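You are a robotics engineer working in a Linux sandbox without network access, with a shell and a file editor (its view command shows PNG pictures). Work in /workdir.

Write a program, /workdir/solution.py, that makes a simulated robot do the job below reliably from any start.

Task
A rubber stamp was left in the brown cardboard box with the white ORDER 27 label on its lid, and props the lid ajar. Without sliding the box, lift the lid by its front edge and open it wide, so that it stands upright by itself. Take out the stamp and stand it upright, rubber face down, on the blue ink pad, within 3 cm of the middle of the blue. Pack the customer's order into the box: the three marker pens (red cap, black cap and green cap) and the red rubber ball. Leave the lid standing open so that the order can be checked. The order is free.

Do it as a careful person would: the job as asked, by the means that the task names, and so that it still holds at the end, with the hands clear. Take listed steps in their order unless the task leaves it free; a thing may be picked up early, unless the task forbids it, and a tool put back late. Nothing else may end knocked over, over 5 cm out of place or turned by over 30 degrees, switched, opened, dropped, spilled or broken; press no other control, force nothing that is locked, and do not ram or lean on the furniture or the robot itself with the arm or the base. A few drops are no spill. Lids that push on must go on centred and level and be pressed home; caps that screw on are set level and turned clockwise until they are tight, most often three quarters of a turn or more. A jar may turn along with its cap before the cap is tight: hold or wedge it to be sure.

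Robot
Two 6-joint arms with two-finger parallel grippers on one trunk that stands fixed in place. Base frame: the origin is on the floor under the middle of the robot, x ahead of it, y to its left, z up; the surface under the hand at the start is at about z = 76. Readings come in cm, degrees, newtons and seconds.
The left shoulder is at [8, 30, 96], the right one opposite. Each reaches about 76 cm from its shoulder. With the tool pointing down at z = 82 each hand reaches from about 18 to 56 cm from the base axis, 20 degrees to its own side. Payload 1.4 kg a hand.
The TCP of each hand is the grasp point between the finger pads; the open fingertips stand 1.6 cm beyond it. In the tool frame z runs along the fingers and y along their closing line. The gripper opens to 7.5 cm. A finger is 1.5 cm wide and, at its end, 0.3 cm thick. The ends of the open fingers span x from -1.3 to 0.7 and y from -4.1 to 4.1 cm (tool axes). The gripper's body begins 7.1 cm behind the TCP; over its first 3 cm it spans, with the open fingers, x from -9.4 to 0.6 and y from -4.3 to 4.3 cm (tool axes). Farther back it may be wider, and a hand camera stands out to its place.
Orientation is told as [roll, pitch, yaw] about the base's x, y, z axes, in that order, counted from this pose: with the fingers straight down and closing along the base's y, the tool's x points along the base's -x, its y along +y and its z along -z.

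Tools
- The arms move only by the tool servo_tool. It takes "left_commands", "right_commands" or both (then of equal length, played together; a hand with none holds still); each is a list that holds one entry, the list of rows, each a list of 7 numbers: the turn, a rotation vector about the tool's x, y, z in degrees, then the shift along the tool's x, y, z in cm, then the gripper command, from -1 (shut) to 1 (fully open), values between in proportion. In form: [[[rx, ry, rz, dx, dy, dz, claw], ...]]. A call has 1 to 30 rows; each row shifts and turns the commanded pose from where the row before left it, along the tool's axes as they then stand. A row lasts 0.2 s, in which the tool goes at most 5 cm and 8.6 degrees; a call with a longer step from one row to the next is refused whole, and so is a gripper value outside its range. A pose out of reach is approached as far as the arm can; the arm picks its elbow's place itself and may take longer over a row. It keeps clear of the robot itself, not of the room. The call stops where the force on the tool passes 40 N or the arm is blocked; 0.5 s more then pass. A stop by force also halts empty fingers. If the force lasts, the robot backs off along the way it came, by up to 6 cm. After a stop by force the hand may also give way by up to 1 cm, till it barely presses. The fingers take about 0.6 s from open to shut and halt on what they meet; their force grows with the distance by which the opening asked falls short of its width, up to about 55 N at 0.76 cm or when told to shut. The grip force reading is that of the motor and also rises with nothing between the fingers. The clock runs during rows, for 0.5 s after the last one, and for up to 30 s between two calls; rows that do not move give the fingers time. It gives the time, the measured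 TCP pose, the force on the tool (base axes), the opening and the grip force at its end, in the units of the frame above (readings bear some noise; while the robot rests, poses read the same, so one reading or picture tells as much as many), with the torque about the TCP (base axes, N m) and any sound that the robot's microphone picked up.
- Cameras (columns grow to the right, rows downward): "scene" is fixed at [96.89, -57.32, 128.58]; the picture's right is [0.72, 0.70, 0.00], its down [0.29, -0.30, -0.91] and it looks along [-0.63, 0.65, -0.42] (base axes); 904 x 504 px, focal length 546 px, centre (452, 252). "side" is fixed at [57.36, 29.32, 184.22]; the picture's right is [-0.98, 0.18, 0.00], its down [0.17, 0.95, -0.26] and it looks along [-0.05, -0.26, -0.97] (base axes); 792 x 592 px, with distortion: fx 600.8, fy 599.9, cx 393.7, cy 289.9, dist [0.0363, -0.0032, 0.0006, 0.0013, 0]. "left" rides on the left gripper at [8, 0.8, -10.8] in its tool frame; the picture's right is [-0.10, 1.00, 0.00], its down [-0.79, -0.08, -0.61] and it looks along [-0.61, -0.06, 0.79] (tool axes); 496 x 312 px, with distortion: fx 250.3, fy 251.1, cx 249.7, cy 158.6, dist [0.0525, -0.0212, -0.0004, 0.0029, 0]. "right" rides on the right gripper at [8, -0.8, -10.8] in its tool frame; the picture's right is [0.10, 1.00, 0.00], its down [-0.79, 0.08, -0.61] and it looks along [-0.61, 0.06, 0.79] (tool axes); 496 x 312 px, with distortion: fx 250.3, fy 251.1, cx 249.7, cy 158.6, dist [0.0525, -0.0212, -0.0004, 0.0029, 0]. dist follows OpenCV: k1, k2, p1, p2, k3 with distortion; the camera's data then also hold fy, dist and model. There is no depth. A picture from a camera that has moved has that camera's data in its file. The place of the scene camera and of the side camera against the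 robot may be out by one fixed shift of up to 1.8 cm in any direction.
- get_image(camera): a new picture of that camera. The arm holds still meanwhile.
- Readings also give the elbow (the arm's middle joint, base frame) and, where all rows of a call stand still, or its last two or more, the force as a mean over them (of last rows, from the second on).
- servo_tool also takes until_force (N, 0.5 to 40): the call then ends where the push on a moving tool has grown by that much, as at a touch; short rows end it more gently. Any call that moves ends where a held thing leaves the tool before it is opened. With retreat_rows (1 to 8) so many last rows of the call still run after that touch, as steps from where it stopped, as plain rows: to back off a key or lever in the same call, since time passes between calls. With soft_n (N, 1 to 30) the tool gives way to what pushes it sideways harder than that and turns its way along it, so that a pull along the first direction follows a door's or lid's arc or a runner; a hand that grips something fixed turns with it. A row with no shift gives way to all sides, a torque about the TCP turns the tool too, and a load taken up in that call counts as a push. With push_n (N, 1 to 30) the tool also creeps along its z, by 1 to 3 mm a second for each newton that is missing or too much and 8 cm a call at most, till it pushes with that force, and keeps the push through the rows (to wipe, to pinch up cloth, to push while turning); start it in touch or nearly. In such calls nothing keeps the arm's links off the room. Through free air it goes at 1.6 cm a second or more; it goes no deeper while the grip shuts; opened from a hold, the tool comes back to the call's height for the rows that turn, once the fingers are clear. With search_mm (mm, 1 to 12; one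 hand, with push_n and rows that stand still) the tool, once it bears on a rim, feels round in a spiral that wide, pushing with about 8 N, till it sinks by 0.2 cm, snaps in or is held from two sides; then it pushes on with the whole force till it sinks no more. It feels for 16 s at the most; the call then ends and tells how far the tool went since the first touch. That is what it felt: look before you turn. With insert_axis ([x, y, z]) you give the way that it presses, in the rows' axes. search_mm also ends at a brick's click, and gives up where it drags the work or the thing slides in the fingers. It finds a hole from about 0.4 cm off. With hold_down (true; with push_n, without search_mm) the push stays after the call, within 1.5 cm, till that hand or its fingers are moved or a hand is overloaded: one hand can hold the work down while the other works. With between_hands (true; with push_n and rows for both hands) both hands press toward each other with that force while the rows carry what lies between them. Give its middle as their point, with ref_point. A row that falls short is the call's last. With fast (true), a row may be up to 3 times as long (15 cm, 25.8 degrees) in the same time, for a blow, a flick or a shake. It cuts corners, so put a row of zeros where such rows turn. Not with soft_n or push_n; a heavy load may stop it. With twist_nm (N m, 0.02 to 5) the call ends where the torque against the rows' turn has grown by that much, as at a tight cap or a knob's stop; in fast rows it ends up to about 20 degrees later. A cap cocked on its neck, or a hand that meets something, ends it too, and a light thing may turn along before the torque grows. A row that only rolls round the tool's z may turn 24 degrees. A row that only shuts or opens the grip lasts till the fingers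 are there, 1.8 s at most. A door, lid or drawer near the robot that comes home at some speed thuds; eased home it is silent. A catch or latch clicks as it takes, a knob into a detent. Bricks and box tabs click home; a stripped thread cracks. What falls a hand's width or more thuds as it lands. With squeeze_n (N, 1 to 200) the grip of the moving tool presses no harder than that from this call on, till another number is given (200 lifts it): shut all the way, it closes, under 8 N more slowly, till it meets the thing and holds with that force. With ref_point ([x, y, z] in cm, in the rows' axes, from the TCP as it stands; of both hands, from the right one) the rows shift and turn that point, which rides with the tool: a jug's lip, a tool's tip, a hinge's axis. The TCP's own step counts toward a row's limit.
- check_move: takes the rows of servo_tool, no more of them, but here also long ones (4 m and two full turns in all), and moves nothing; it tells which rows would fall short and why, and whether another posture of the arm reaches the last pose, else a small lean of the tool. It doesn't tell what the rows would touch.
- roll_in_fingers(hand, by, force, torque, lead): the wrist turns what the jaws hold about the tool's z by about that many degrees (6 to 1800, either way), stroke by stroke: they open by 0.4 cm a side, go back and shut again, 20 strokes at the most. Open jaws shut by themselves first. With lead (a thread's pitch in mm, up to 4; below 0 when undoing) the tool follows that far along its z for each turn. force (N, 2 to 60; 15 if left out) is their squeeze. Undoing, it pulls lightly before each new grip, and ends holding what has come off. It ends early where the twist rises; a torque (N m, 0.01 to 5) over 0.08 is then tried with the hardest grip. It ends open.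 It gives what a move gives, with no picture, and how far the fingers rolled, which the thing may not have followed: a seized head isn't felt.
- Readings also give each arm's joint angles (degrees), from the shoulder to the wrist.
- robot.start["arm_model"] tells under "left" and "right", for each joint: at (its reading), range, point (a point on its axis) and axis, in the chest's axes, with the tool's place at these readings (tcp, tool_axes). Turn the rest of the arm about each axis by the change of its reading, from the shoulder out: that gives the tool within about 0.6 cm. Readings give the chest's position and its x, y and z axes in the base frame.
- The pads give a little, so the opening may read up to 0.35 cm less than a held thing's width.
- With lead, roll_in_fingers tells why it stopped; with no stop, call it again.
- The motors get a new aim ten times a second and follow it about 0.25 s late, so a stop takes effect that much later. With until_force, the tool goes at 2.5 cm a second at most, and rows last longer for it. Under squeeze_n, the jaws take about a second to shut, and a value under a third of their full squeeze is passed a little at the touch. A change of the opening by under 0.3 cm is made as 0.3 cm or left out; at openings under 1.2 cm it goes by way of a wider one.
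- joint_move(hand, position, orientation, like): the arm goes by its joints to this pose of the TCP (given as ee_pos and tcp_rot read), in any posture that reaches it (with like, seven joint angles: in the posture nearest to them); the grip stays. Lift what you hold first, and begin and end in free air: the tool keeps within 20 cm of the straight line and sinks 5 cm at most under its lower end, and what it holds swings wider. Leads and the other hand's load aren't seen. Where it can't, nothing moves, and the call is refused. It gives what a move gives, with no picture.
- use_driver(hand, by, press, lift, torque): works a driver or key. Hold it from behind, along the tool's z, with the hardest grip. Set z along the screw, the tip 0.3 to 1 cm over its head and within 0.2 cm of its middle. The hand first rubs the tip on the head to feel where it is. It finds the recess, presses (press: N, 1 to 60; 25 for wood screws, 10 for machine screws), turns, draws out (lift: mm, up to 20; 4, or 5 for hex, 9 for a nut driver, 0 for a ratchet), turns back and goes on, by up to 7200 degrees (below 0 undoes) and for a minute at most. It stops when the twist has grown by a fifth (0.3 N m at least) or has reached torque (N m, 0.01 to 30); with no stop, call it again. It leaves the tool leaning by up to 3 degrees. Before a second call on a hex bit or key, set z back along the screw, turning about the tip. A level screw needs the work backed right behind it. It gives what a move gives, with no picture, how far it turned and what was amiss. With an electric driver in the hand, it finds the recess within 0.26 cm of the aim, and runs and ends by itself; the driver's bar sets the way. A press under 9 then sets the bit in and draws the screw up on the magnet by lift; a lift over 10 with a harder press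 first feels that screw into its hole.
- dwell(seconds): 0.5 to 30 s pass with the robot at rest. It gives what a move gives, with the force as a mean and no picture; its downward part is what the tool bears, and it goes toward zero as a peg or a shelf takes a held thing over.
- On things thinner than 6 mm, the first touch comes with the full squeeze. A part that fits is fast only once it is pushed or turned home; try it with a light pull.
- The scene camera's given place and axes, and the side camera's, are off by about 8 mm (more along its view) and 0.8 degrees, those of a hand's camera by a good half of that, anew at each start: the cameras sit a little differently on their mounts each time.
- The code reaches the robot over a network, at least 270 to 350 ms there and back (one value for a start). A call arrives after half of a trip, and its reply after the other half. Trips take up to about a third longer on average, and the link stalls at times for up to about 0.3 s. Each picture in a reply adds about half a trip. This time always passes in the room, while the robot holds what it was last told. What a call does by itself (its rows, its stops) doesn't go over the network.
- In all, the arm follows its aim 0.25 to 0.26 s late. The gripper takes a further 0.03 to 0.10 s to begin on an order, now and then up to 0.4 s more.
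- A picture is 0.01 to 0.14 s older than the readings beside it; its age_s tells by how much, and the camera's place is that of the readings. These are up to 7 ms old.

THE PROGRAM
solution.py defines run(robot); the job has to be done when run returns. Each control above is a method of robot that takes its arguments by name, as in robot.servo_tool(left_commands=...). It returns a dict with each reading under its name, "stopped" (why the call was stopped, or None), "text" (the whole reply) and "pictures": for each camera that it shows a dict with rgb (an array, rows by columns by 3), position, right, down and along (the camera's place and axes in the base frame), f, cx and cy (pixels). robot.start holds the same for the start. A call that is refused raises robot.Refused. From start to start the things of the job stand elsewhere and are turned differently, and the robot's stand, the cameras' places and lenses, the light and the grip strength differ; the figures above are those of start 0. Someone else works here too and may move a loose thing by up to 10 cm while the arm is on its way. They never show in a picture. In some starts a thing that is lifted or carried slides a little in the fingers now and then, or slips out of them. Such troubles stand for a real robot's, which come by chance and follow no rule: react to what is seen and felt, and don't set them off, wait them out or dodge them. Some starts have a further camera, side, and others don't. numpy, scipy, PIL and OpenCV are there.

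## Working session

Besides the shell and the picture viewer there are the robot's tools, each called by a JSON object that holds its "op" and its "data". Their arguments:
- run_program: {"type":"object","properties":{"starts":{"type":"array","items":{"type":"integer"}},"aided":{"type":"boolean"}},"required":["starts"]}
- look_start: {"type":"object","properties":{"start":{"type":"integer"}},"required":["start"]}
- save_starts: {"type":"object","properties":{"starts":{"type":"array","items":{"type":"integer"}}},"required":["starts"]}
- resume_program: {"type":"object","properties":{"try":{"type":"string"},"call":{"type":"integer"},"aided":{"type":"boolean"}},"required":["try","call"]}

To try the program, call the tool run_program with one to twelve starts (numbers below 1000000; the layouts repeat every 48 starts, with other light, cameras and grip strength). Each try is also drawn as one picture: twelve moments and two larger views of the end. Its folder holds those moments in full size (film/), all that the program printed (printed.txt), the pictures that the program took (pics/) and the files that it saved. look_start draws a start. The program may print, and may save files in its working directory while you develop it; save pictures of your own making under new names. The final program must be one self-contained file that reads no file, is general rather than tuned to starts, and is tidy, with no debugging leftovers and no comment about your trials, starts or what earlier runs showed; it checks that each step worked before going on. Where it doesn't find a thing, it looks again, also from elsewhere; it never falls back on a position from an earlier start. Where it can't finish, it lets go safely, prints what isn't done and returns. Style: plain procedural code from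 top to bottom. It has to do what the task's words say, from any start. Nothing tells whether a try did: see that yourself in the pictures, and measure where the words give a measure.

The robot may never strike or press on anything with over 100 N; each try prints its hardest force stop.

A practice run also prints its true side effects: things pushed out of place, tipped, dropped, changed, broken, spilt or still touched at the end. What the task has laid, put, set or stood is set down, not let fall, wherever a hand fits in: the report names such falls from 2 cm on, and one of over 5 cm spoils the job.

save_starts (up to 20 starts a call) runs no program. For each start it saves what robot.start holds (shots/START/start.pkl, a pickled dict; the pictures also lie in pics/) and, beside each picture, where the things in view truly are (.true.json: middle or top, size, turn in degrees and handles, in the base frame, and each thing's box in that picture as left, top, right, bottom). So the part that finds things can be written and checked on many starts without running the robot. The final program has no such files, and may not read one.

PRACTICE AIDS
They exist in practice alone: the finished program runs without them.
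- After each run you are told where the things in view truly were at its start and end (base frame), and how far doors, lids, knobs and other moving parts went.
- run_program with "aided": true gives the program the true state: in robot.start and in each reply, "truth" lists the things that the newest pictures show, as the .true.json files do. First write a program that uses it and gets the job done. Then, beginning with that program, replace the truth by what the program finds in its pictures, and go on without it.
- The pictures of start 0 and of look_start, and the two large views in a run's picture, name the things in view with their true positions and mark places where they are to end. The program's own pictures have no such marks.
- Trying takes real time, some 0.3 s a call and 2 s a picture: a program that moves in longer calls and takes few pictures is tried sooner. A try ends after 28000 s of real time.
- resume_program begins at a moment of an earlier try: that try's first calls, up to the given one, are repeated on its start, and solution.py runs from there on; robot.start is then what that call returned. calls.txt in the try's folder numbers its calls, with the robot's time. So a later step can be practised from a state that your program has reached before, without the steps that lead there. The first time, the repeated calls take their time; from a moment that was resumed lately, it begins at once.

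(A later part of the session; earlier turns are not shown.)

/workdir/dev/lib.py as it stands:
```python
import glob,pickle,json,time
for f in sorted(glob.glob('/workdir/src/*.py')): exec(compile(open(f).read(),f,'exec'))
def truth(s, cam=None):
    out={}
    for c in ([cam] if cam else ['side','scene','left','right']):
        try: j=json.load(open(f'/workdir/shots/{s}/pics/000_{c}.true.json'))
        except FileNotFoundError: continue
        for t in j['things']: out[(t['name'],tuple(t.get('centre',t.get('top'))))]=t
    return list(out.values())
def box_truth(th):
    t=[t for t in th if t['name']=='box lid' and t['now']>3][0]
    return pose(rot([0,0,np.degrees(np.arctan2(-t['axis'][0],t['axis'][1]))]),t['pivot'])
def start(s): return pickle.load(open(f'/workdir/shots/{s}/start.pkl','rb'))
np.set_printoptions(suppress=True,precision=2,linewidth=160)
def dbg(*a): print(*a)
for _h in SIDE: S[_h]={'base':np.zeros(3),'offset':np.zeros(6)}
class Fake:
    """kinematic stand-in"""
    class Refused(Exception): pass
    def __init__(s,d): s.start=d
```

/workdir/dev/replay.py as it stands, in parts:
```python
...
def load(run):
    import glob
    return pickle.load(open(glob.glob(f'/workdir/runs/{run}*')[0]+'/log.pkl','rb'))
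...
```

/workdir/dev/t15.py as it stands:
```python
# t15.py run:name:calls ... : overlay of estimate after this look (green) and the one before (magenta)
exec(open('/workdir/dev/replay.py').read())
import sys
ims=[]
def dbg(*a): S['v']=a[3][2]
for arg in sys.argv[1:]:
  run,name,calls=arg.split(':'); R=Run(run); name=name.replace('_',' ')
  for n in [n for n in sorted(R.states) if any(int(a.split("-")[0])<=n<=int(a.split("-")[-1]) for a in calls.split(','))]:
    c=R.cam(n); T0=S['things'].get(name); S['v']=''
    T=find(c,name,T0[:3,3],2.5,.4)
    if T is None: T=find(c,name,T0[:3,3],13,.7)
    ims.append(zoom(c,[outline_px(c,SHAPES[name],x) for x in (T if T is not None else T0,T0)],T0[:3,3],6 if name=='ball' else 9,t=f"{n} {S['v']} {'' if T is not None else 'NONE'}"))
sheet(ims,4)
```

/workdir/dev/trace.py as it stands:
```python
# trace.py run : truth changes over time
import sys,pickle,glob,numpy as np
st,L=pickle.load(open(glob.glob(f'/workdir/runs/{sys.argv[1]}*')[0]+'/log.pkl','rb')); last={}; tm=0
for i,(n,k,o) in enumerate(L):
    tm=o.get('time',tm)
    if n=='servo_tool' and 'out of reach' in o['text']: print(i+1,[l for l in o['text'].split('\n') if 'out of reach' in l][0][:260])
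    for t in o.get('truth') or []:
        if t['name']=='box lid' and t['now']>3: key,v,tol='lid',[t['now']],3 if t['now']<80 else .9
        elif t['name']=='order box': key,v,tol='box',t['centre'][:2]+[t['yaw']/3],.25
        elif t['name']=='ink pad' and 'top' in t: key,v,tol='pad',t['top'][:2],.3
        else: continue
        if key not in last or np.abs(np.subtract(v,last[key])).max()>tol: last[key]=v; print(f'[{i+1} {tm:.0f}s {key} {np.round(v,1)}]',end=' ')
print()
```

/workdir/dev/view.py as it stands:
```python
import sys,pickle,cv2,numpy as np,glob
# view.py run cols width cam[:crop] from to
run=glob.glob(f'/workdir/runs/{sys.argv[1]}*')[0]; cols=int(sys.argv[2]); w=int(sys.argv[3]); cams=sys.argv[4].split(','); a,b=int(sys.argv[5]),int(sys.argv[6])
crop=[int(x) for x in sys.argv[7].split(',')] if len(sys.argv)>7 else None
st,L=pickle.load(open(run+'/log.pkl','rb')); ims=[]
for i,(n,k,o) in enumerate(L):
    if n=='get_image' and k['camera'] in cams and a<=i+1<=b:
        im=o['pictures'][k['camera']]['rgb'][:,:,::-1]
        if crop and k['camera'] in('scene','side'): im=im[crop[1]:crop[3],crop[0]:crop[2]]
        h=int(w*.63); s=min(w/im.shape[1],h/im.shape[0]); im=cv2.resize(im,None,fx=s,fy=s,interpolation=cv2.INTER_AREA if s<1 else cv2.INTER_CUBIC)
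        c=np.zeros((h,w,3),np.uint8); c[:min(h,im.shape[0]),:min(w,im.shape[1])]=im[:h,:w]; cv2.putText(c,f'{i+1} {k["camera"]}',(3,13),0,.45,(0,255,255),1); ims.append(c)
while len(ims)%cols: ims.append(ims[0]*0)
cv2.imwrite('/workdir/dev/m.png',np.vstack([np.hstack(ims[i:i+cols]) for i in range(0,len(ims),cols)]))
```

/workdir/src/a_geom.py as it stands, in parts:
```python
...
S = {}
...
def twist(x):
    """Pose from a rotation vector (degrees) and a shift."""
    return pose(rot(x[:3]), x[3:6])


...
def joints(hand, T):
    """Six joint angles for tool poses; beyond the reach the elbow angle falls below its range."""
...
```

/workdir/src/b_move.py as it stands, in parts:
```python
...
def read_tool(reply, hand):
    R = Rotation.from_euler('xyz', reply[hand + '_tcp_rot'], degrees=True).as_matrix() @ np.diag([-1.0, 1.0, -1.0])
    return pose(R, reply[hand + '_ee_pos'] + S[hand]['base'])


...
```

```bash
cd /workdir; cat dev/replay.py; python3 - <<'E'
import pickle,numpy as np
np.set_printoptions(suppress=True,precision=2,linewidth=200)
st,L=pickle.load(open('runs/015_start1/log.pkl','rb'))
for i in range(190,218):
    n,k,o=L[i]
    tr=[(t['name'],np.round(t.get('middle',0),1)) for t in o.get('truth',[]) if 'green' in t['name']]
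    print(i+1,n,o.get('right_ee_pos'),o.get('right_tcp_rot'),o.get('right_width'),o.get('right_wrist_force'),tr)
E
```

```text
"""Replay a logged run through the current code: servo calls are skipped, pictures come in order."""
exec(open('/workdir/dev/lib.py').read())
def load(run):
    import glob
    return pickle.load(open(glob.glob(f'/workdir/runs/{run}*')[0]+'/log.pkl','rb'))
def cams_of(st,L):
    """(call number, name, picture, reply before)"""
    rep=st; out=[]
    for i,(n,k,o) in enumerate(L):
        if n=='get_image': out.append((i+1,k['camera'],o['pictures'][k['camera']],rep,o.get('truth')))
        elif 'left_ee_pos' in o: rep=o
    return out
def draw(cam,P,T=None,col=(0,255,0),im=None,s=1):
    if im is None: im=cv2.resize(cam['rgb'][:,:,::-1].clip(0,255).astype(np.uint8),None,fx=s,fy=s,interpolation=cv2.INTER_CUBIC)
    for u in project(cam,P,T): cv2.circle(im,(int(round((u[0]+.5)*s-.5)),int(round((u[1]+.5)*s-.5))),1,col,-1)
    return im
def sheet(ims,cols,name='m',w=None):
    if w: ims=[cv2.resize(i,(w,int(w*i.shape[0]/i.shape[1])),interpolation=cv2.INTER_AREA) for i in ims]
    h=max(i.shape[0] for i in ims); w=max(i.shape[1] for i in ims); o=[]
    for i in ims:
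        c=np.zeros((h,w,3),np.uint8); c[:i.shape[0],:i.shape[1]]=i; o.append(c)
    while len(o)%cols: o.append(o[0]*0)
    cv2.imwrite(f'/workdir/dev/{name}.png',np.vstack([np.hstack(o[i:i+cols]) for i in range(0,len(o),cols)]))
def label(im,t): cv2.putText(im,str(t),(3,14),0,.5,(0,255,255),1); return im
class Run:
    def __init__(s,run):
        import glob
        s.dir=glob.glob(f'/workdir/runs/{run}*')[0]; s.st,s.L=pickle.load(open(s.dir+'/log.pkl','rb')); s.states=pickle.load(open(s.dir+'/states.pkl','rb'))
        s.pics={c[0]:c for c in cams_of(s.st,s.L)}; s.start=int(s.dir.split('start')[-1]); s.lens={h:camera(s.st['pictures'][h]) for h in SIDE}
    def cam(s,n):
        S.clear(); S.update(pickle.loads(s.states[n])); _,name,pic,rep,s.truth=s.pics[n]; S['reply']=rep
        for h in SIDE: S[h]['lens']=s.lens[h]
        if 'casts' not in S:
            if not hasattr(s,'casts'):
                s.casts=S['casts']={}
                if S['box'] is None: S['box']=pickle.loads(s.states[sorted(s.states)[16]])['box']
                keep=dict(S); S.update(pickle.loads(s.states[sorted(s.states)[16]])); [S[h].update(lens=s.lens[h]) for h in SIDE]
                for m in sorted(s.states)[:16]:
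                    c=seen_through(*s.pics[m][1:3]); note_cast(c,c['T'],S['box'])
                S.update(keep)
            S['casts']=s.casts
        return seen_through(name,pic)
def rerun(run):
    """Rebuild states.pkl of an older run by feeding it its logged replies."""
    import glob,os
    d=glob.glob(f'/workdir/runs/{run}*')[0]; st,L=load(run); g={}
    exec(open(d+'/solution.py').read().split('# ---- development only')[0]+open('/workdir/dev/hooks.py').read(),g)
    class R:
        start=st; Refused=Exception; i=0
        def __getattr__(s,n):
            def f(**k): s.i+=1; return L[s.i-1][2]
            return f
    os.chdir(d); g['run'](R())
def outline_px(cam,shape,T):
    rows,origin=shape['outline'],cam['T'][:3,3]
    centre, axis, radius, turn, bulge, one, two, weights = np.split(rows, [3, 6, 7, 8, 9, 12, 15], axis=1)
    sight=unit(centre-apply(inv(T),origin[None])); side=unit(np.cross(axis,sight)); out=np.cos(turn)*side+np.sin(turn)*np.cross(sight,side)
    counts=(sight*one).sum(-1)*(sight*two).sum(-1)<=0
    return apply(T,centre+radius*out+bulge*np.cross(axis,side))[counts]
def zoom(cam,P,centre,cm=7,size=320,t=''):
    c=project(cam,centre[None])[0]; d=np.linalg.norm(centre-cam['T'][:3,3]); h=cm*cam['K'][0,0]/d; s=size/2/h
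    M=np.array([[s,0,size/2-s*c[0]],[0,s,size/2-s*c[1]]]); im=cv2.warpAffine(cam['rgb'][:,:,::-1].clip(0,255).astype(np.uint8),M,(size,size),flags=cv2.INTER_CUBIC)
    for Q,col in zip(P,((0,255,0),(255,0,255),(255,255,0))):
        for u in project(cam,Q): cv2.circle(im,tuple(int(round(v)) for v in M@[u[0],u[1],1]),1,col,-1)
    return label(im,t)
191 servo_tool [40.97, -44.33, 86.64] [2.3, -25.3, -25.8] 7.48 [4.3, -0.8, -0.5] []
192 get_image None None None None []
193 servo_tool [42.52, -44.78, 81.04] [2.8, -24.7, -26.1] 4.36 [-2.2, 0.8, 1.1] []
194 get_image None None None None []
195 servo_tool [44.28, -45.26, 78.29] [2.6, -25.6, -24.6] 4.36 [-3.2, 0.2, 1.2] []
196 servo_tool [43.54, -45.11, 77.89] [2.3, -24.3, -24.2] 4.36 [-2.1, 1.0, 1.0] []
197 servo_tool [43.58, -45.23, 78.0] [2.3, -24.5, -24.3] 4.36 [-1.8, 0.6, -1.5] []
198 servo_tool [44.34, -45.49, 78.64] [2.2, -26.2, -24.6] 4.36 [-0.4, 0.3, -2.6] []
199 servo_tool [44.9, -45.68, 79.22] [2.6, -27.2, -24.8] 0.0 [2.3, -0.9, -0.6] []
200 dwell [44.89, -45.68, 79.22] [2.6, -27.2, -24.8] 0.0 [0.8, -0.7, 0.1] []
201 servo_tool [44.88, -45.64, 79.18] [2.4, -27.2, -24.7] 1.4 [2.9, -0.7, -0.3] []
202 servo_tool [40.94, -44.4, 86.65] [2.0, -25.4, -24.4] 1.4 [-2.8, 1.2, -2.2] []
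203 dwell [40.93, -44.45, 86.67] [2.0, -25.4, -24.5] 1.4 [0.7, -0.6, -1.7] []
204 servo_tool [40.95, -44.48, 86.7] [2.0, -25.4, -24.5] 1.4 [1.0, 0.8, -2.8] []
205 servo_tool [29.37, -32.08, 97.06] [-0.7, -7.9, 0.1] 1.4 [-3.0, -0.7, -3.4] []
206 servo_tool [29.41, -32.06, 97.13] [-0.8, -8.0, 0.1] 7.52 [1.2, -1.4, -0.3] []
207 servo_tool [39.2, -42.67, 99.1] [-19.6, 4.0, 26.8] 7.52 [-7.0, 2.5, -3.6] []
208 get_image None None None None []
209 servo_tool [29.45, -32.05, 96.94] [-0.5, -7.9, -0.1] 7.52 [4.1, -0.6, 1.7] []
210 servo_tool [40.28, -44.0, 85.78] [2.1, -23.3, -25.1] 7.52 [-0.1, 2.2, 2.5] []
211 get_image None None None None []
212 servo_tool [41.55, -44.37, 80.28] [2.1, -23.1, -25.2] 4.52 [-2.1, -0.6, 1.4] []
213 servo_tool [42.89, -44.95, 81.11] [2.2, -25.6, -25.3] 4.52 [-1.5, 0.2, -2.4] []
214 servo_tool [42.35, -44.8, 81.08] [2.6, -24.8, -25.6] 4.52 [6.2, -3.2, -2.1] []
215 get_image None None None None []
216 servo_tool [43.78, -45.04, 78.12] [2.4, -24.6, -24.9] 4.52 [-6.0, 2.6, 1.8] []
217 servo_tool [44.03, -45.15, 78.21] [2.5, -25.3, -24.8] 1.56 [-1.0, -0.2, 0.2] []
218 servo_tool [43.78, -44.94, 82.63] [2.4, -24.3, -24.8] 1.56 [0.2, -1.3, -3.0] []
```

```bash
cd /workdir; cat > dev/t16.py <<'E'
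# t16.py run hand from to : commanded joints against readings
exec(open('/workdir/dev/replay.py').read())
import sys
run,hand,a,b=sys.argv[1],sys.argv[2],int(sys.argv[3]),int(sys.argv[4])
st,L=load(run)
S[hand]={'base':np.zeros(3),'offset':np.zeros(6)}
T=read_tool(st,hand); last=None; lastc=None
for i,(n,k,o) in enumerate(L):
    rows=k.get(hand+'_commands')
    if rows:
        for r in rows[0]: T=T@twist(np.array(r[:6]))
    if hand+'_ee_pos' in o:
        q=joints(hand,read_tool(o,hand)); c=joints(hand,T)
        if a<=i+1<=b: print(i+1,n[:5],len(rows[0]) if rows else 0,'dcmd',(c-lastc).round(1),'dq',(q-last).round(1),'cmd-q',(c-q).round(1), o['stopped'] or '')
        last,lastc=q,c
E
python3 dev/t16.py 015_start1/ right 180 228 2>&1 | sed 's/  */ /g' | cut -c1-170
```

```text
Traceback (most recent call last):
 File "/workdir/dev/t16.py", line 5, in <module>
 st,L=load(run)
 ~~~~^^^^^
 File "<string>", line 5, in load
FileNotFoundError: [Errno 2] No such file or directory: '/workdir/runs/015_start1/film/log.pkl'
```

```bash
cd /workdir; sed -i "s#glob.glob(f'/workdir/runs/{run}\*')\[0\]#sorted(glob.glob(f'/workdir/runs/{run}*'),key=len)[0]#g" dev/replay.py; python3 dev/t16.py 015_start1 right 180 228 2>&1 | sed 's/  */ /g' | cut -c1-170
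```

```text
181 servo 10 dcmd [ 1.9 -33.7 41.9 -16.5 -0.1 -41.4] dq [ 1.9 -33.5 40.7 -15.4 0.5 -41.2] cmd-q [ 0.3 -0.7 0.9 -0.4 -0.1 -0.2] 
182 servo 9 dcmd [ -5.9 21.8 5.2 -41. -6.3 -2.5] dq [ -5.7 20.7 5.2 -40.6 -6.3 -3. ] cmd-q [ 0.1 0.4 0.9 -0.8 -0. 0.2] 
184 servo 10 dcmd [ 1.3 9.5 1.4 -11. 1.1 1.6] dq [ 0.9 9.3 2. -11.3 0.8 1.3] cmd-q [ 0.5 0.6 0.3 -0.5 0.3 0.6] 
185 servo 1 dcmd [ 0.2 -0.9 -0.7 0.6 0.1 0.4] dq [ 0.2 -0.1 -0. -0.1 0.2 0.7] cmd-q [ 0.5 -0.1 -0.3 0.2 0.2 0.3] 
187 servo 8 dcmd [ -1.2 -10.2 -1.8 11.3 -1.1 -1.6] dq [-0.7 -9.5 -2.2 11.4 -0.5 -1.4] cmd-q [-0.1 -0.8 0.1 0.2 -0.4 0.1] 
188 servo 2 dcmd [0. 0. 0. 0. 0. 0.] dq [-0. 0.1 -0.3 0.5 -0.1 -0. ] cmd-q [-0. -0.9 0.4 -0.3 -0.3 0.1] 
189 servo 10 dcmd [ -0.9 9.6 -26.4 33.8 22.3 -29.2] dq [ -0.8 8.7 -26.5 33.8 21.7 -28.7] cmd-q [-0.2 0.1 0.5 -0.3 0.3 -0.4] 
191 servo 11 dcmd [-12.6 -8.3 25.7 -34.9 -18.1 38.6] dq [-12.5 -7.4 25.4 -34.6 -17.2 38. ] cmd-q [-0.2 -0.8 0.8 -0.6 -0.6 0.2] 
193 servo 10 dcmd [ 0.7 11.3 0.2 -10.3 0.2 0.2] dq [ 0.1 10. 0.7 -10.1 -0.4 0.4] cmd-q [ 0.3 0.5 0.3 -0.9 0. 0.1] 
195 servo 8 dcmd [ 0.3 6.4 -2.6 -4.3 -0.5 -1.3] dq [ 0.4 6.5 -2.3 -5. -0.3 -1.1] cmd-q [ 0.3 0.4 -0. -0.2 -0.3 -0.2] 
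196 servo 1 dcmd [-0.4 -0.6 1.3 1. 0.3 -0.4] dq [-0.1 0.1 0.7 0.6 0. -0.5] cmd-q [ 0.1 -0.3 0.6 0.3 -0. -0.1] 
197 servo 1 dcmd [-0.1 -0.9 -0.8 -0.7 0.2 0.3] dq [-0.1 -0.1 -0. -0. -0. -0. ] cmd-q [ 0.1 -1. -0.1 -0.4 0.1 0.2] 
198 servo 1 dcmd [ 0.2 -0.3 -0.6 -0.4 0.2 0.3] dq [ 0.2 -0.5 -0.5 -0.7 0.3 0.4] cmd-q [ 0.1 -0.8 -0.2 -0.1 -0. 0.2] 
199 servo 2 dcmd [0. 0. 0. 0. 0. 0.] dq [-0.1 -0.4 -0.8 0.1 -0.3 0.1] cmd-q [ 0.2 -0.4 0.6 -0.2 0.3 0.1] 
200 dwell 0 dcmd [0. 0. 0. 0. 0. 0.] dq [-0. -0. 0. -0. -0. -0.] cmd-q [ 0.2 -0.4 0.6 -0.2 0.3 0.1] 
201 servo 2 dcmd [0. 0. 0. 0. 0. 0.] dq [ 0.1 0. 0.1 -0.1 0.2 0. ] cmd-q [ 0.1 -0.4 0.5 -0.1 0.1 0. ] 
202 servo 17 dcmd [ -0.6 -16. 1.6 15.5 0. -0.7] dq [ -0.5 -15.5 2.2 15.2 0. -0.7] cmd-q [ 0. -0.8 -0.2 0.2 0.1 0. ] 
203 dwell 0 dcmd [0. 0. 0. 0. 0. 0.] dq [-0.1 -0. -0. 0. 0. 0. ] cmd-q [ 0.1 -0.8 -0.1 0.1 0.1 -0. ] 
204 servo 0 dcmd [0. 0. 0. 0. 0. 0.] dq [-0. 0. -0.1 0.1 -0. -0. ] cmd-q [ 0.1 -0.8 0. 0.1 0.1 0. ] 
205 servo 11 dcmd [ 19.3 -20.8 -3.8 42.5 1.6 -5.3] dq [ 19.1 -21. -3.5 42.1 1.6 -5.4] cmd-q [ 0.4 -0.6 -0.2 0.5 0.1 0.1] 
206 servo 2 dcmd [0. 0. 0. 0. 0. 0.] dq [ 0.1 -0. -0.1 0.1 0.1 0.1] cmd-q [ 0.3 -0.6 -0.1 0.4 -0. 0. ] 
207 servo 10 dcmd [ -4.5 23.7 -25.4 1.9 18.3 -33.1] dq [ -4.2 22.8 -25.5 2.3 18. -33. ] cmd-q [ 0. 0.3 0. -0.1 0.3 -0.1] 
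209 servo 10 dcmd [ 4.5 -23.7 26.3 -2.6 -18.9 33.6] dq [ 4.1 -22.6 25.7 -2.6 -18.3 33.1] cmd-q [ 0.5 -0.8 0.6 -0. -0.3 0.5] 
210 servo 10 dcmd [-19.3 22.8 4.3 -41.8 -1. 5.9] dq [-18.7 21.7 4.2 -41.3 -1.2 6.1] cmd-q [-0.1 0.3 0.8 -0.5 -0.1 0.4] 
212 servo 10 dcmd [ 0.6 9.6 1. -10.7 0.2 0.2] dq [ 0.3 9.3 1.5 -10.6 0.1 0.3] cmd-q [ 0.3 0.6 0.2 -0.6 0. 0.3] 
213 servo 3 dcmd [-0.1 -1.6 -1.8 -0.5 -0.3 -0. ] dq [-0. -0. -1.6 -0.9 0. 0. ] cmd-q [ 0.2 -1. -0. -0.2 -0.3 0.2] 
214 servo 1 dcmd [-0.1 -0.5 1.4 1.2 -0.1 -0.1] dq [-0.3 -0.5 0.6 0.7 -0.4 0. ] cmd-q [ 0.4 -1. 0.8 0.3 0. 0.1] 
216 servo 9 dcmd [ 0.6 7.9 -3. -5.2 -0. -0.1] dq [ 0.5 6.7 -2.3 -4.2 0.1 -0.1] cmd-q [ 0.4 0.2 0.2 -0.7 -0.2 0.1] 
217 servo 2 dcmd [0. 0. 0. 0. 0. 0.] dq [-0. -0. 0. -0.7 -0.1 -0.1] cmd-q [ 0.5 0.3 0.2 -0. -0. 0.3] 
218 servo 9 dcmd [ 0. -7.3 -3.3 10. 0. 0. ] dq [ 0.2 -5.8 -3.5 10.3 0.1 0.2] cmd-q [ 0.3 -1.3 0.4 -0.3 -0.1 0.1] 
220 servo 26 dcmd [ 40.8 37.2 -70.1 34.9 8.4 15.5] dq [ 40.8 34.8 -68.5 33.7 8.3 15.4] cmd-q [ 0.3 1.1 -1.2 0.9 -0.1 0.2] 
223 servo 15 dcmd [ 0. 2.1 12. -13.9 0. 0. ] dq [ 0.1 2.3 10.8 -13. 0.1 0.1] cmd-q [ 0.2 0.9 -0. 0. -0.1 0.2] 
224 servo 1 dcmd [-0.7 0.2 -1.8 0.3 -0.7 -1. ] dq [-0.3 0.8 -1.6 0.5 -0.4 -0.5] cmd-q [-0.1 0.3 -0.2 -0.1 -0.5 -0.2] 
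225 servo 5 dcmd [ 0. 0.7 1.8 -1.8 0. 0. ] dq [-0. 0.2 1.7 -2. -0.1 0.1] cmd-q [-0.1 0.9 -0.1 0. -0.4 -0.3] 
226 servo 2 dcmd [0. 0. 0. 0. 0. 0.] dq [-0.1 0.1 0. -0.1 -0.1 -0. ] cmd-q [ 0. 0.8 -0.1 0.1 -0.2 -0.3] 
227 dwell 0 dcmd [0. 0. 0. 0. 0. 0.] dq [-0. -0. 0. -0. -0. -0.] cmd-q [ 0. 0.8 -0.1 0.1 -0.2 -0.3] 
228 servo 17 dcmd [ -0. -4. -13. 15.6 -0. -0. ] dq [ 0. -2.2 -12.5 15. 0. -0.1] cmd-q [-0. -1. -0.6 0.6 -0.3 -0.2] 
```

```bash
cd /workdir; grep -n -i -B48 -A8 "cannot be got" runs/015_start12/out.txt | grep -v "find \(ball\|red\|green\|stamp\|pad\)" | sed 's/  */ /g; s/[()]//g' | cut -c1-150
```

```text
67-[108 260s] grip ball 4.12 [0. 0. 0.] [1.4 0.54 1. 1. ] [1.4 0.54 1. 1. ]
68-[108 260s] place ball tray 5.08 [-113. -15.37 6.95 2.34] tilt 18.25
69-[111 269s] grip ball 4.12 [0. 0.2 0. ] [1.43 0.58 1. 1. ] [1.36 0.54 0.93 1. ]
70-[112 269s] tray side 0 [2.03 0.39 0.46] [1.18 0.47 0.98 0.77]
71-[114 276s] down [ 0.08 -0.13 0.27]
72-[120 294s] find black pen right [47.5 14.8 76.9] -116 [1.74 1. 1. 1. ]
75-[124 304s] find black pen left [46.7 14.3 76.9] -120 [1.71 1. 0.97 1. ]
76-[125 308s] plan red pen right tray 2.51 4.4 tilt 16.97
78-[127 315s] find black pen right [47.6 15. 76.9] -115 [1.62 0.89 0.99 1. ]
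80-[129 322s] find black pen right [48. 14.7 76.9] -116 [1.71 1. 0.97 1. ]
82-[133 332s] closed 1.59 27.0
83-[135 334s] grip red pen 1.59 [-0.2 0. 0. ] [1.28 0.46 0.85 1. ] [1.13 0.46 0.81 0.8 ]
84-[135 334s] place red pen tray 0.92 [ -1.98 -12.96 -1.19 0.99] tilt 17.17
85-[137 341s] grip red pen 1.59 [ 0. 0. -3.] [1.28 0.46 1. 0.8 ] [1.12 0.46 0.8 0.8 ]
86-[138 341s] tray side 0 [-3.08 0.4 1.57] [1.32 0.61 0.95 0.86]
87-[139 341s] tray scene 0 [-0.73 0.37 -0.32] [1.06 0.48 0.97 0.59]
88-[142 350s] down [-0.06 -0.03 -0.02]
91-[151 370s] find black pen left [47.1 14.5 76.9] -117 [1.7 1. 0.96 1. ]
94-[152 376s] plan black pen right tray 7.5 4.4 tilt 38.22
95-[154 384s] find black pen right [47.4 14.7 76.9] -115 [1.7 1. 0.96 1. ]
96-[156 388s] find black pen right [49.3 18.1 76.9] 65 [1.55 1. 0.9 0.88]
97-[156 388s] plan black pen left tray 10.46 4.4 tilt 28.71
98-[159 412s] find black pen left [47.2 14.7 76.9] -115 [1.63 0.89 1. 1. ]
101-[159 412s] plan black pen right tray 7.89 4.4 tilt 38.22
102-[162 426s] find black pen right [47.3 14.6 76.9] -114 [1.68 1. 0.94 1. ]
103-[164 430s] find black pen right [49.5 18.3 76.9] 65 [1.49 1. 0.87 0.77]
104-[164 430s] plan black pen left bench 11.66 4.4 tilt 5.66
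105-[167 456s] find black pen left [47.1 14.6 76.9] -116 [1.59 0.89 1. 0.89]
108-[167 456s] plan black pen right tray 7.63 4.4 tilt 38.22
109-[170 469s] find black pen right [47.6 15. 76.9] -115 [1.7 1. 0.96 1. ]
110-[172 473s] find black pen right [49.5 18.3 76.9] 65 [1.49 1. 0.86 0.77]
111-[172 473s] plan black pen left tray 10.48 4.4 tilt 25.79
112-[175 498s] find black pen left [47.1 14.6 76.9] -117 [1.59 0.89 0.99 0.89]
115:[175 498s] TROUBLE see_to the black pen cannot be got between the fingers
116-[181 512s] find black pen left [47.2 14.5 76.9] -117 [1.72 1. 0.98 1. ]
119-[182 517s] plan black pen right tray 8.17 4.4 tilt 37.71
120-[184 525s] find black pen right [47.5 15. 76.9] -114 [1.7 1. 0.96 1. ]
121-[186 530s] find black pen right [49.6 18.4 76.9] 64 [1.49 1. 0.88 0.75]
122-[186 530s] plan black pen right tray 10.74 4.4 tilt 41.82
123-[188 548s] find black pen right [47.6 14.5 76.9] -116 [1.64 1. 0.94 1. ]
```

```bash
cd /workdir; python3 dev/t15.py 015_start12:black_pen:154-156,162-164,184-192 && echo ok
```

```text
ok
```

View /workdir/dev/m.png

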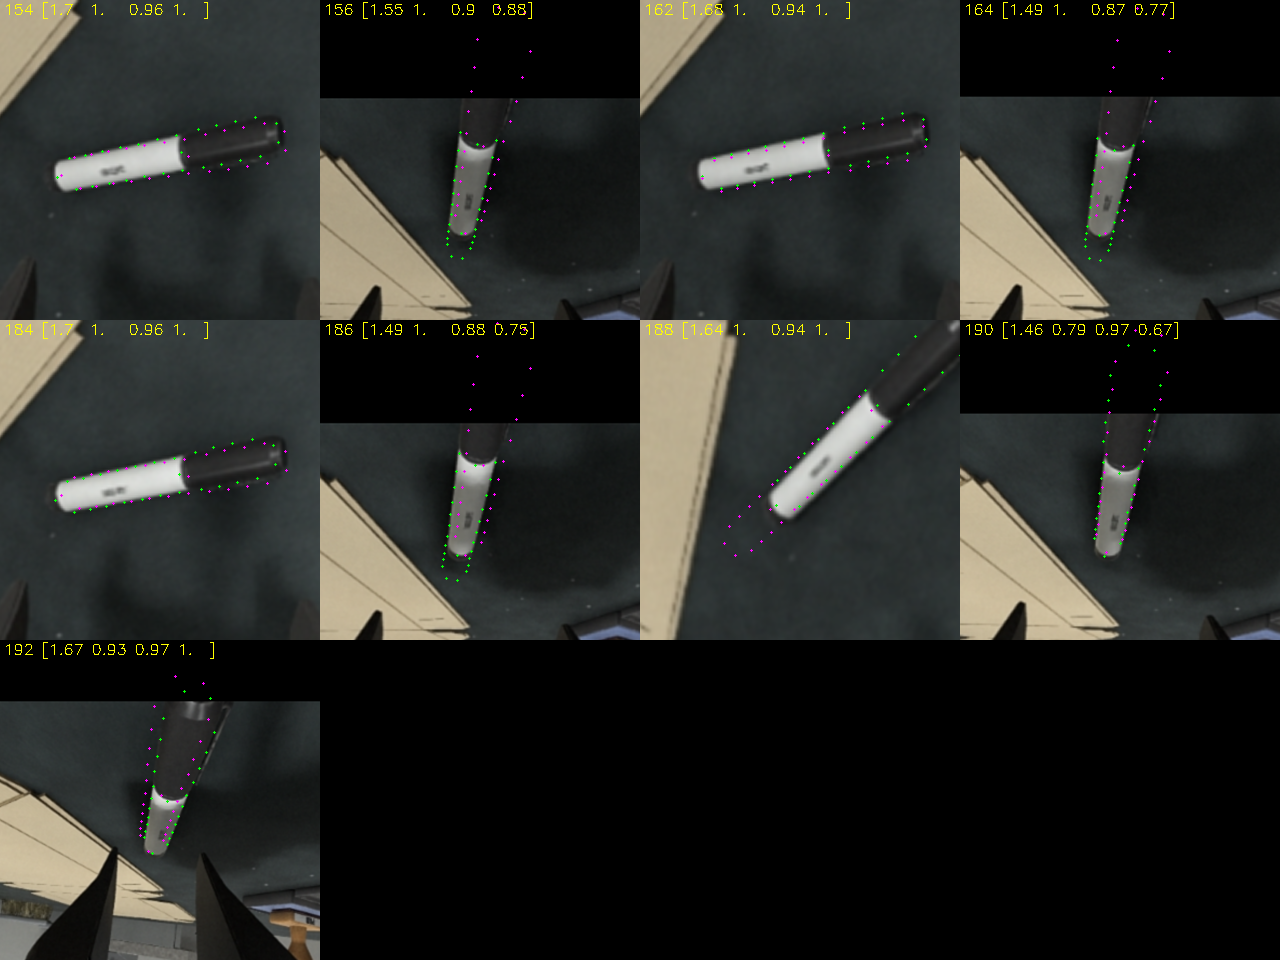

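```bash
cd /workdir; grep -n "hook\|close\|PROBE\|risen\|TROUBLE\|tip\| lid " runs/015_start18/out.txt | sed 's/  */ /g; s/[()]//g' | cut -c1-170; python3 dev/trace.py 015_start18 | head -30; python3 dev/view.py 015_start18 3 496 left,right 44 53
```

```text
25:[35 77s] hook right -7.5 0 76 90 -7.5 20 94 90 95.0
26:[38 95s] close 232 0.92 [ 0.14 -0.08 0.05 -0.38 -0.23 -0.15]
27:[43 103s] close 123 0.75 [ 0.49 0.27 -0.24 -0.38 -0.17 0.02]
28:[45 107s] PROBE 0.9 [-23.35 -7.49 2.77] [0. 0. 0.]
29:[46 108s] PROBE 1.1 [-23.15 -7.5 2.79] [0. 0. 0.]
30:[47 109s] PROBE 1.3 [-22.89 -7.44 2.7 ] [0. 0. 0.]
31:[48 110s] PROBE 1.5 [-22.75 -7.42 2.72] [0.1 0. 0. ]
32:[49 112s] PROBE 1.7 [-22.57 -7.47 2.49] [0.2 0.1 0. ]
33:[51 116s] risen 10.0
34:[52 119s] TROUBLE <lambda> the finger has missed the edge of the lid
36:[62 144s] hook right -7.5 0 76 90 -7.5 20 94 90 92.0
37:[66 156s] close 231 0.94 [-0.1 -0.02 -0.09 -0.42 -0.19 -0.03]
38:[70 162s] close 148 0.85 [-0.18 -0.05 -0.06 -0.37 -0.18 -0.08]
39:[73 167s] PROBE 0.9 [-23.31 -7.54 2.7 ] [0. 0. 0.]
40:[74 169s] PROBE 1.1 [-23.06 -7.52 2.61] [0. 0. 0.]
41:[75 170s] PROBE 1.3 [-22.88 -7.51 2.63] [0. 0. 0.]
42:[76 171s] PROBE 1.5 [-22.66 -7.51 2.56] [0.2 0.1 0. ]
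43:[78 175s] risen 18.0
44:[81 188s] tip [-20.45 -7.43 6.33]
45:[88 202s] lid 85.5
59:[113 302s] closed 2.99 31.7
74:[139 375s] closed 2.99 32.8
91:[168 443s] closed 4.09 19.9
106:[199 519s] closed 1.59 27.6
126:[236 622s] closed 1.56 27.2
140:[259 678s] closed 1.54 27.4
158:[286 738s] lid 85.0
[1 0s lid [7.7]] [1 0s pad [55.6 38.9]] [1 0s box [ 64.9 -10.    0. ]] [50 116s box [ 65.5 -10.    0.3]] [76 171s box [65.7 -9.9  0.7]] [77 175s lid [18.4]] [79 182s lid [65.2]] [79 182s box [65.6 -9.8  0.3]] [81 188s lid [92.2]] [83 194s lid [84.1]] 
```

View /workdir/dev/m.png

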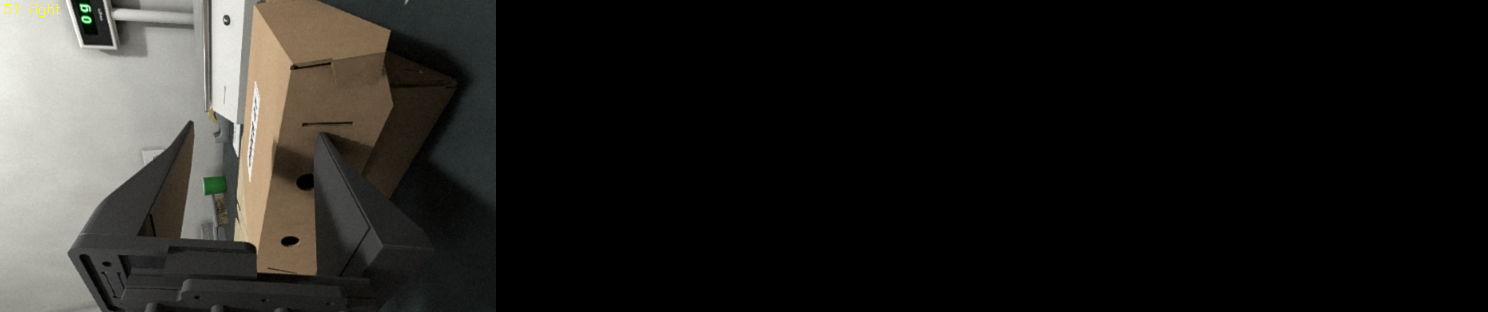

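```bash
cd /workdir; for r in runs/013* runs/014* runs/015*; do b=$(basename $r); echo -n "$b $(grep -m1 ' hook ' $r/out.txt | sed 's/.*hook//; s/[()]//g') | "; python3 dev/trace.py $b | grep -o 'lid \[[0-9.]*\]' | tail -4 | tr '\n' ' '; echo; done; python3 - <<'E'
import json,glob
f=sorted(glob.glob('/workdir/shots/18/**/*.true.json',recursive=True))[0]
for t in json.load(open(f)) if isinstance(json.load(open(f)),list) else json.load(open(f)).get('things',[]):
    if 'lid' in t['name'] or 'box' in t['name']: print(t)
E
```

```text
013_start0  right 0 0 76 90 0 10 82 90 98.0 | lid [19.8] lid [66.8] lid [96.9] lid [94.3] 
013_start14  right -4 0 72 -90 -4 0 94 -90 95.0 | lid [89.2] lid [88.1] lid [84.4] lid [83.4] 
013_start28  right 7.5 0 76 90 7.5 0 82 90 98.0 | lid [20.4] lid [68.] lid [97.1] lid [95.7] 
013_start8  right -7.5 0 72 -90 -7.5 0 94 -90 92.0 | lid [69.8] lid [94.8] lid [91.1] lid [87.1] 
014_start1  right 0 0 76 90 0 0 88 90 98.0 | lid [7.7] 
014_start10  right 0 0 76 90 0 0 88 90 98.0 | lid [19.9] lid [67.6] lid [95.9] lid [94.] 
014_start11  right 0 0 76 90 0 10 94 90 98.0 | lid [19.2] lid [66.2] lid [97.2] lid [92.8] 
014_start13  right -4 0 76 -90 -4 0 88 -90 98.0 | lid [20.7] lid [67.8] lid [96.5] lid [95.2] 
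014_start5  right 0 0 76 90 0 10 88 90 98.0 | lid [7.7] lid [20.] lid [67.4] lid [97.8] 
014_start6  right -7.5 0 76 90 -7.5 20 94 90 97.0 | lid [20.5] lid [68.4] lid [97.] lid [96.] 
014_start7  right 0 0 76 90 0 0 82 90 98.0 | lid [7.7] lid [19.1] lid [65.6] lid [97.6] 
014_start9  right 0 0 76 90 0 10 88 90 98.0 | lid [7.7] lid [19.5] lid [66.6] lid [97.9] 
015_start1  right 0 0 76 90 0 0 88 90 98.0 | lid [19.8] lid [66.6] lid [96.7] lid [95.5] 
015_start12  right 0 0 76 90 0 0 82 90 98.0 | lid [19.8] lid [66.6] lid [96.7] lid [95.5] 
015_start15  right 0 0 76 90 0 0 88 90 98.0 | lid [19.4] lid [66.2] lid [96.3] lid [94.6] 
015_start18  right -7.5 0 76 90 -7.5 20 94 90 95.0 | lid [18.4] lid [65.2] lid [92.2] lid [84.1] 
015_start20  right -7.5 0 72 -90 -7.5 0 94 -90 95.0 | lid [66.] lid [69.2] lid [97.3] lid [95.3] 
015_start27  right 0 0 76 -90 0 0 82 -90 98.0 | lid [19.4] lid [66.] lid [96.6] lid [95.6] 
015_start30  right 0 0 76 90 0 10 88 90 98.0 | lid [7.7] lid [20.2] lid [68.2] lid [97.5] 
015_start9  right 0 0 76 90 0 10 88 90 98.0 | lid [7.7] lid [19.4] lid [66.5] lid [98.] 
{'name': 'box lid', 'centre': [65.3, -10.0, 82.3], 'handles': [[52.7, -10.0, 80.5]], 'moves': 'turns', 'axis': [0.0, 1.0, 0.0], 'pivot': [76.6, -10.0, 76.1], 'now': 7.7, 'shut_open': [0.0, 98.0], 'box': [-4, 218, 99, 319]}
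{'name': 'lid right flap', 'centre': [67.8, 25.9, 76.1], 'handles': [[65.7, 26.6, 76.1]], 'moves': 'turns', 'axis': [0.0, 1.0, 0.0], 'pivot': [70.8, 26.6, 76.1], 'now': 0.0, 'shut_open': [73.0, 0.0], 'box': [186, 237, 318, 260]}
{'name': 'lid right flap', 'centre': [68.3, 25.4, 76.3], 'handles': [[66.2, 26.1, 76.3]], 'moves': 'turns', 'axis': [-0.01, 1.0, 0.0], 'pivot': [71.3, 26.1, 76.3], 'now': 0.0, 'shut_open': [73.0, 0.0], 'box': [186, 240, 314, 269]}
{'name': 'lid right back tab', 'centre': [68.1, 40.7, 76.1], 'handles': [[66.9, 40.3, 76.1]], 'moves': 'turns', 'axis': [-0.29, 0.96, 0.0], 'pivot': [69.6, 41.2, 76.1], 'now': 0.0, 'shut_open': [88.0, 0.0]}
{'name': 'order box', 'centre': [64.9, -10.0, 78.9], 'size': [23.4, 21.9, 5.8], 'yaw': 0.0, 'tilt': 0, 'foot_top_z': [76.0, 81.8], 'box': [-4, 198, 77, 254]}
{'name': 'lid right back tab', 'centre': [68.4, 40.2, 76.3], 'handles': [[67.2, 39.8, 76.3]], 'moves': 'turns', 'axis': [-0.3, 0.95, 0.0], 'pivot': [69.9, 40.6, 76.3], 'now': 0.0, 'shut_open': [88.0, 0.0], 'box': [321, 244, 332, 260]}
{'name': 'lid right corner tab', 'centre': [67.7, 12.3, 76.1], 'handles': [[68.7, 11.0, 76.1]], 'moves': 'turns', 'axis': [-0.96, -0.26, 0.0], 'pivot': [67.9, 14.0, 76.1], 'now': 0.0, 'shut_open': [85.0, 0.0]}
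{'name': 'lid right corner tab', 'centre': [68.3, 11.8, 76.3], 'handles': [[69.3, 10.4, 76.3]], 'moves': 'turns', 'axis': [-0.96, -0.27, 0.0], 'pivot': [68.4, 13.5, 76.3], 'now': 0.0, 'shut_open': [85.0, 0.0]}
{'name': 'box lid', 'centre': [51.9, -64.4, 93.6], 'handles': [[64.3, -65.1, 90.1]], 'moves': 'turns', 'axis': [-0.05, -1.0, 0.0], 'pivot': [39.9, -63.8, 89.0], 'now': -0.0, 'shut_open': [0.0, 98.0]}
{'name': 'takeaway box', 'centre': [51.6, -64.4, 91.8], 'size': [23.4, 21.9, 5.8], 'yaw': 177.0, 'tilt': 0, 'foot_top_z': [88.9, 94.7]}
```

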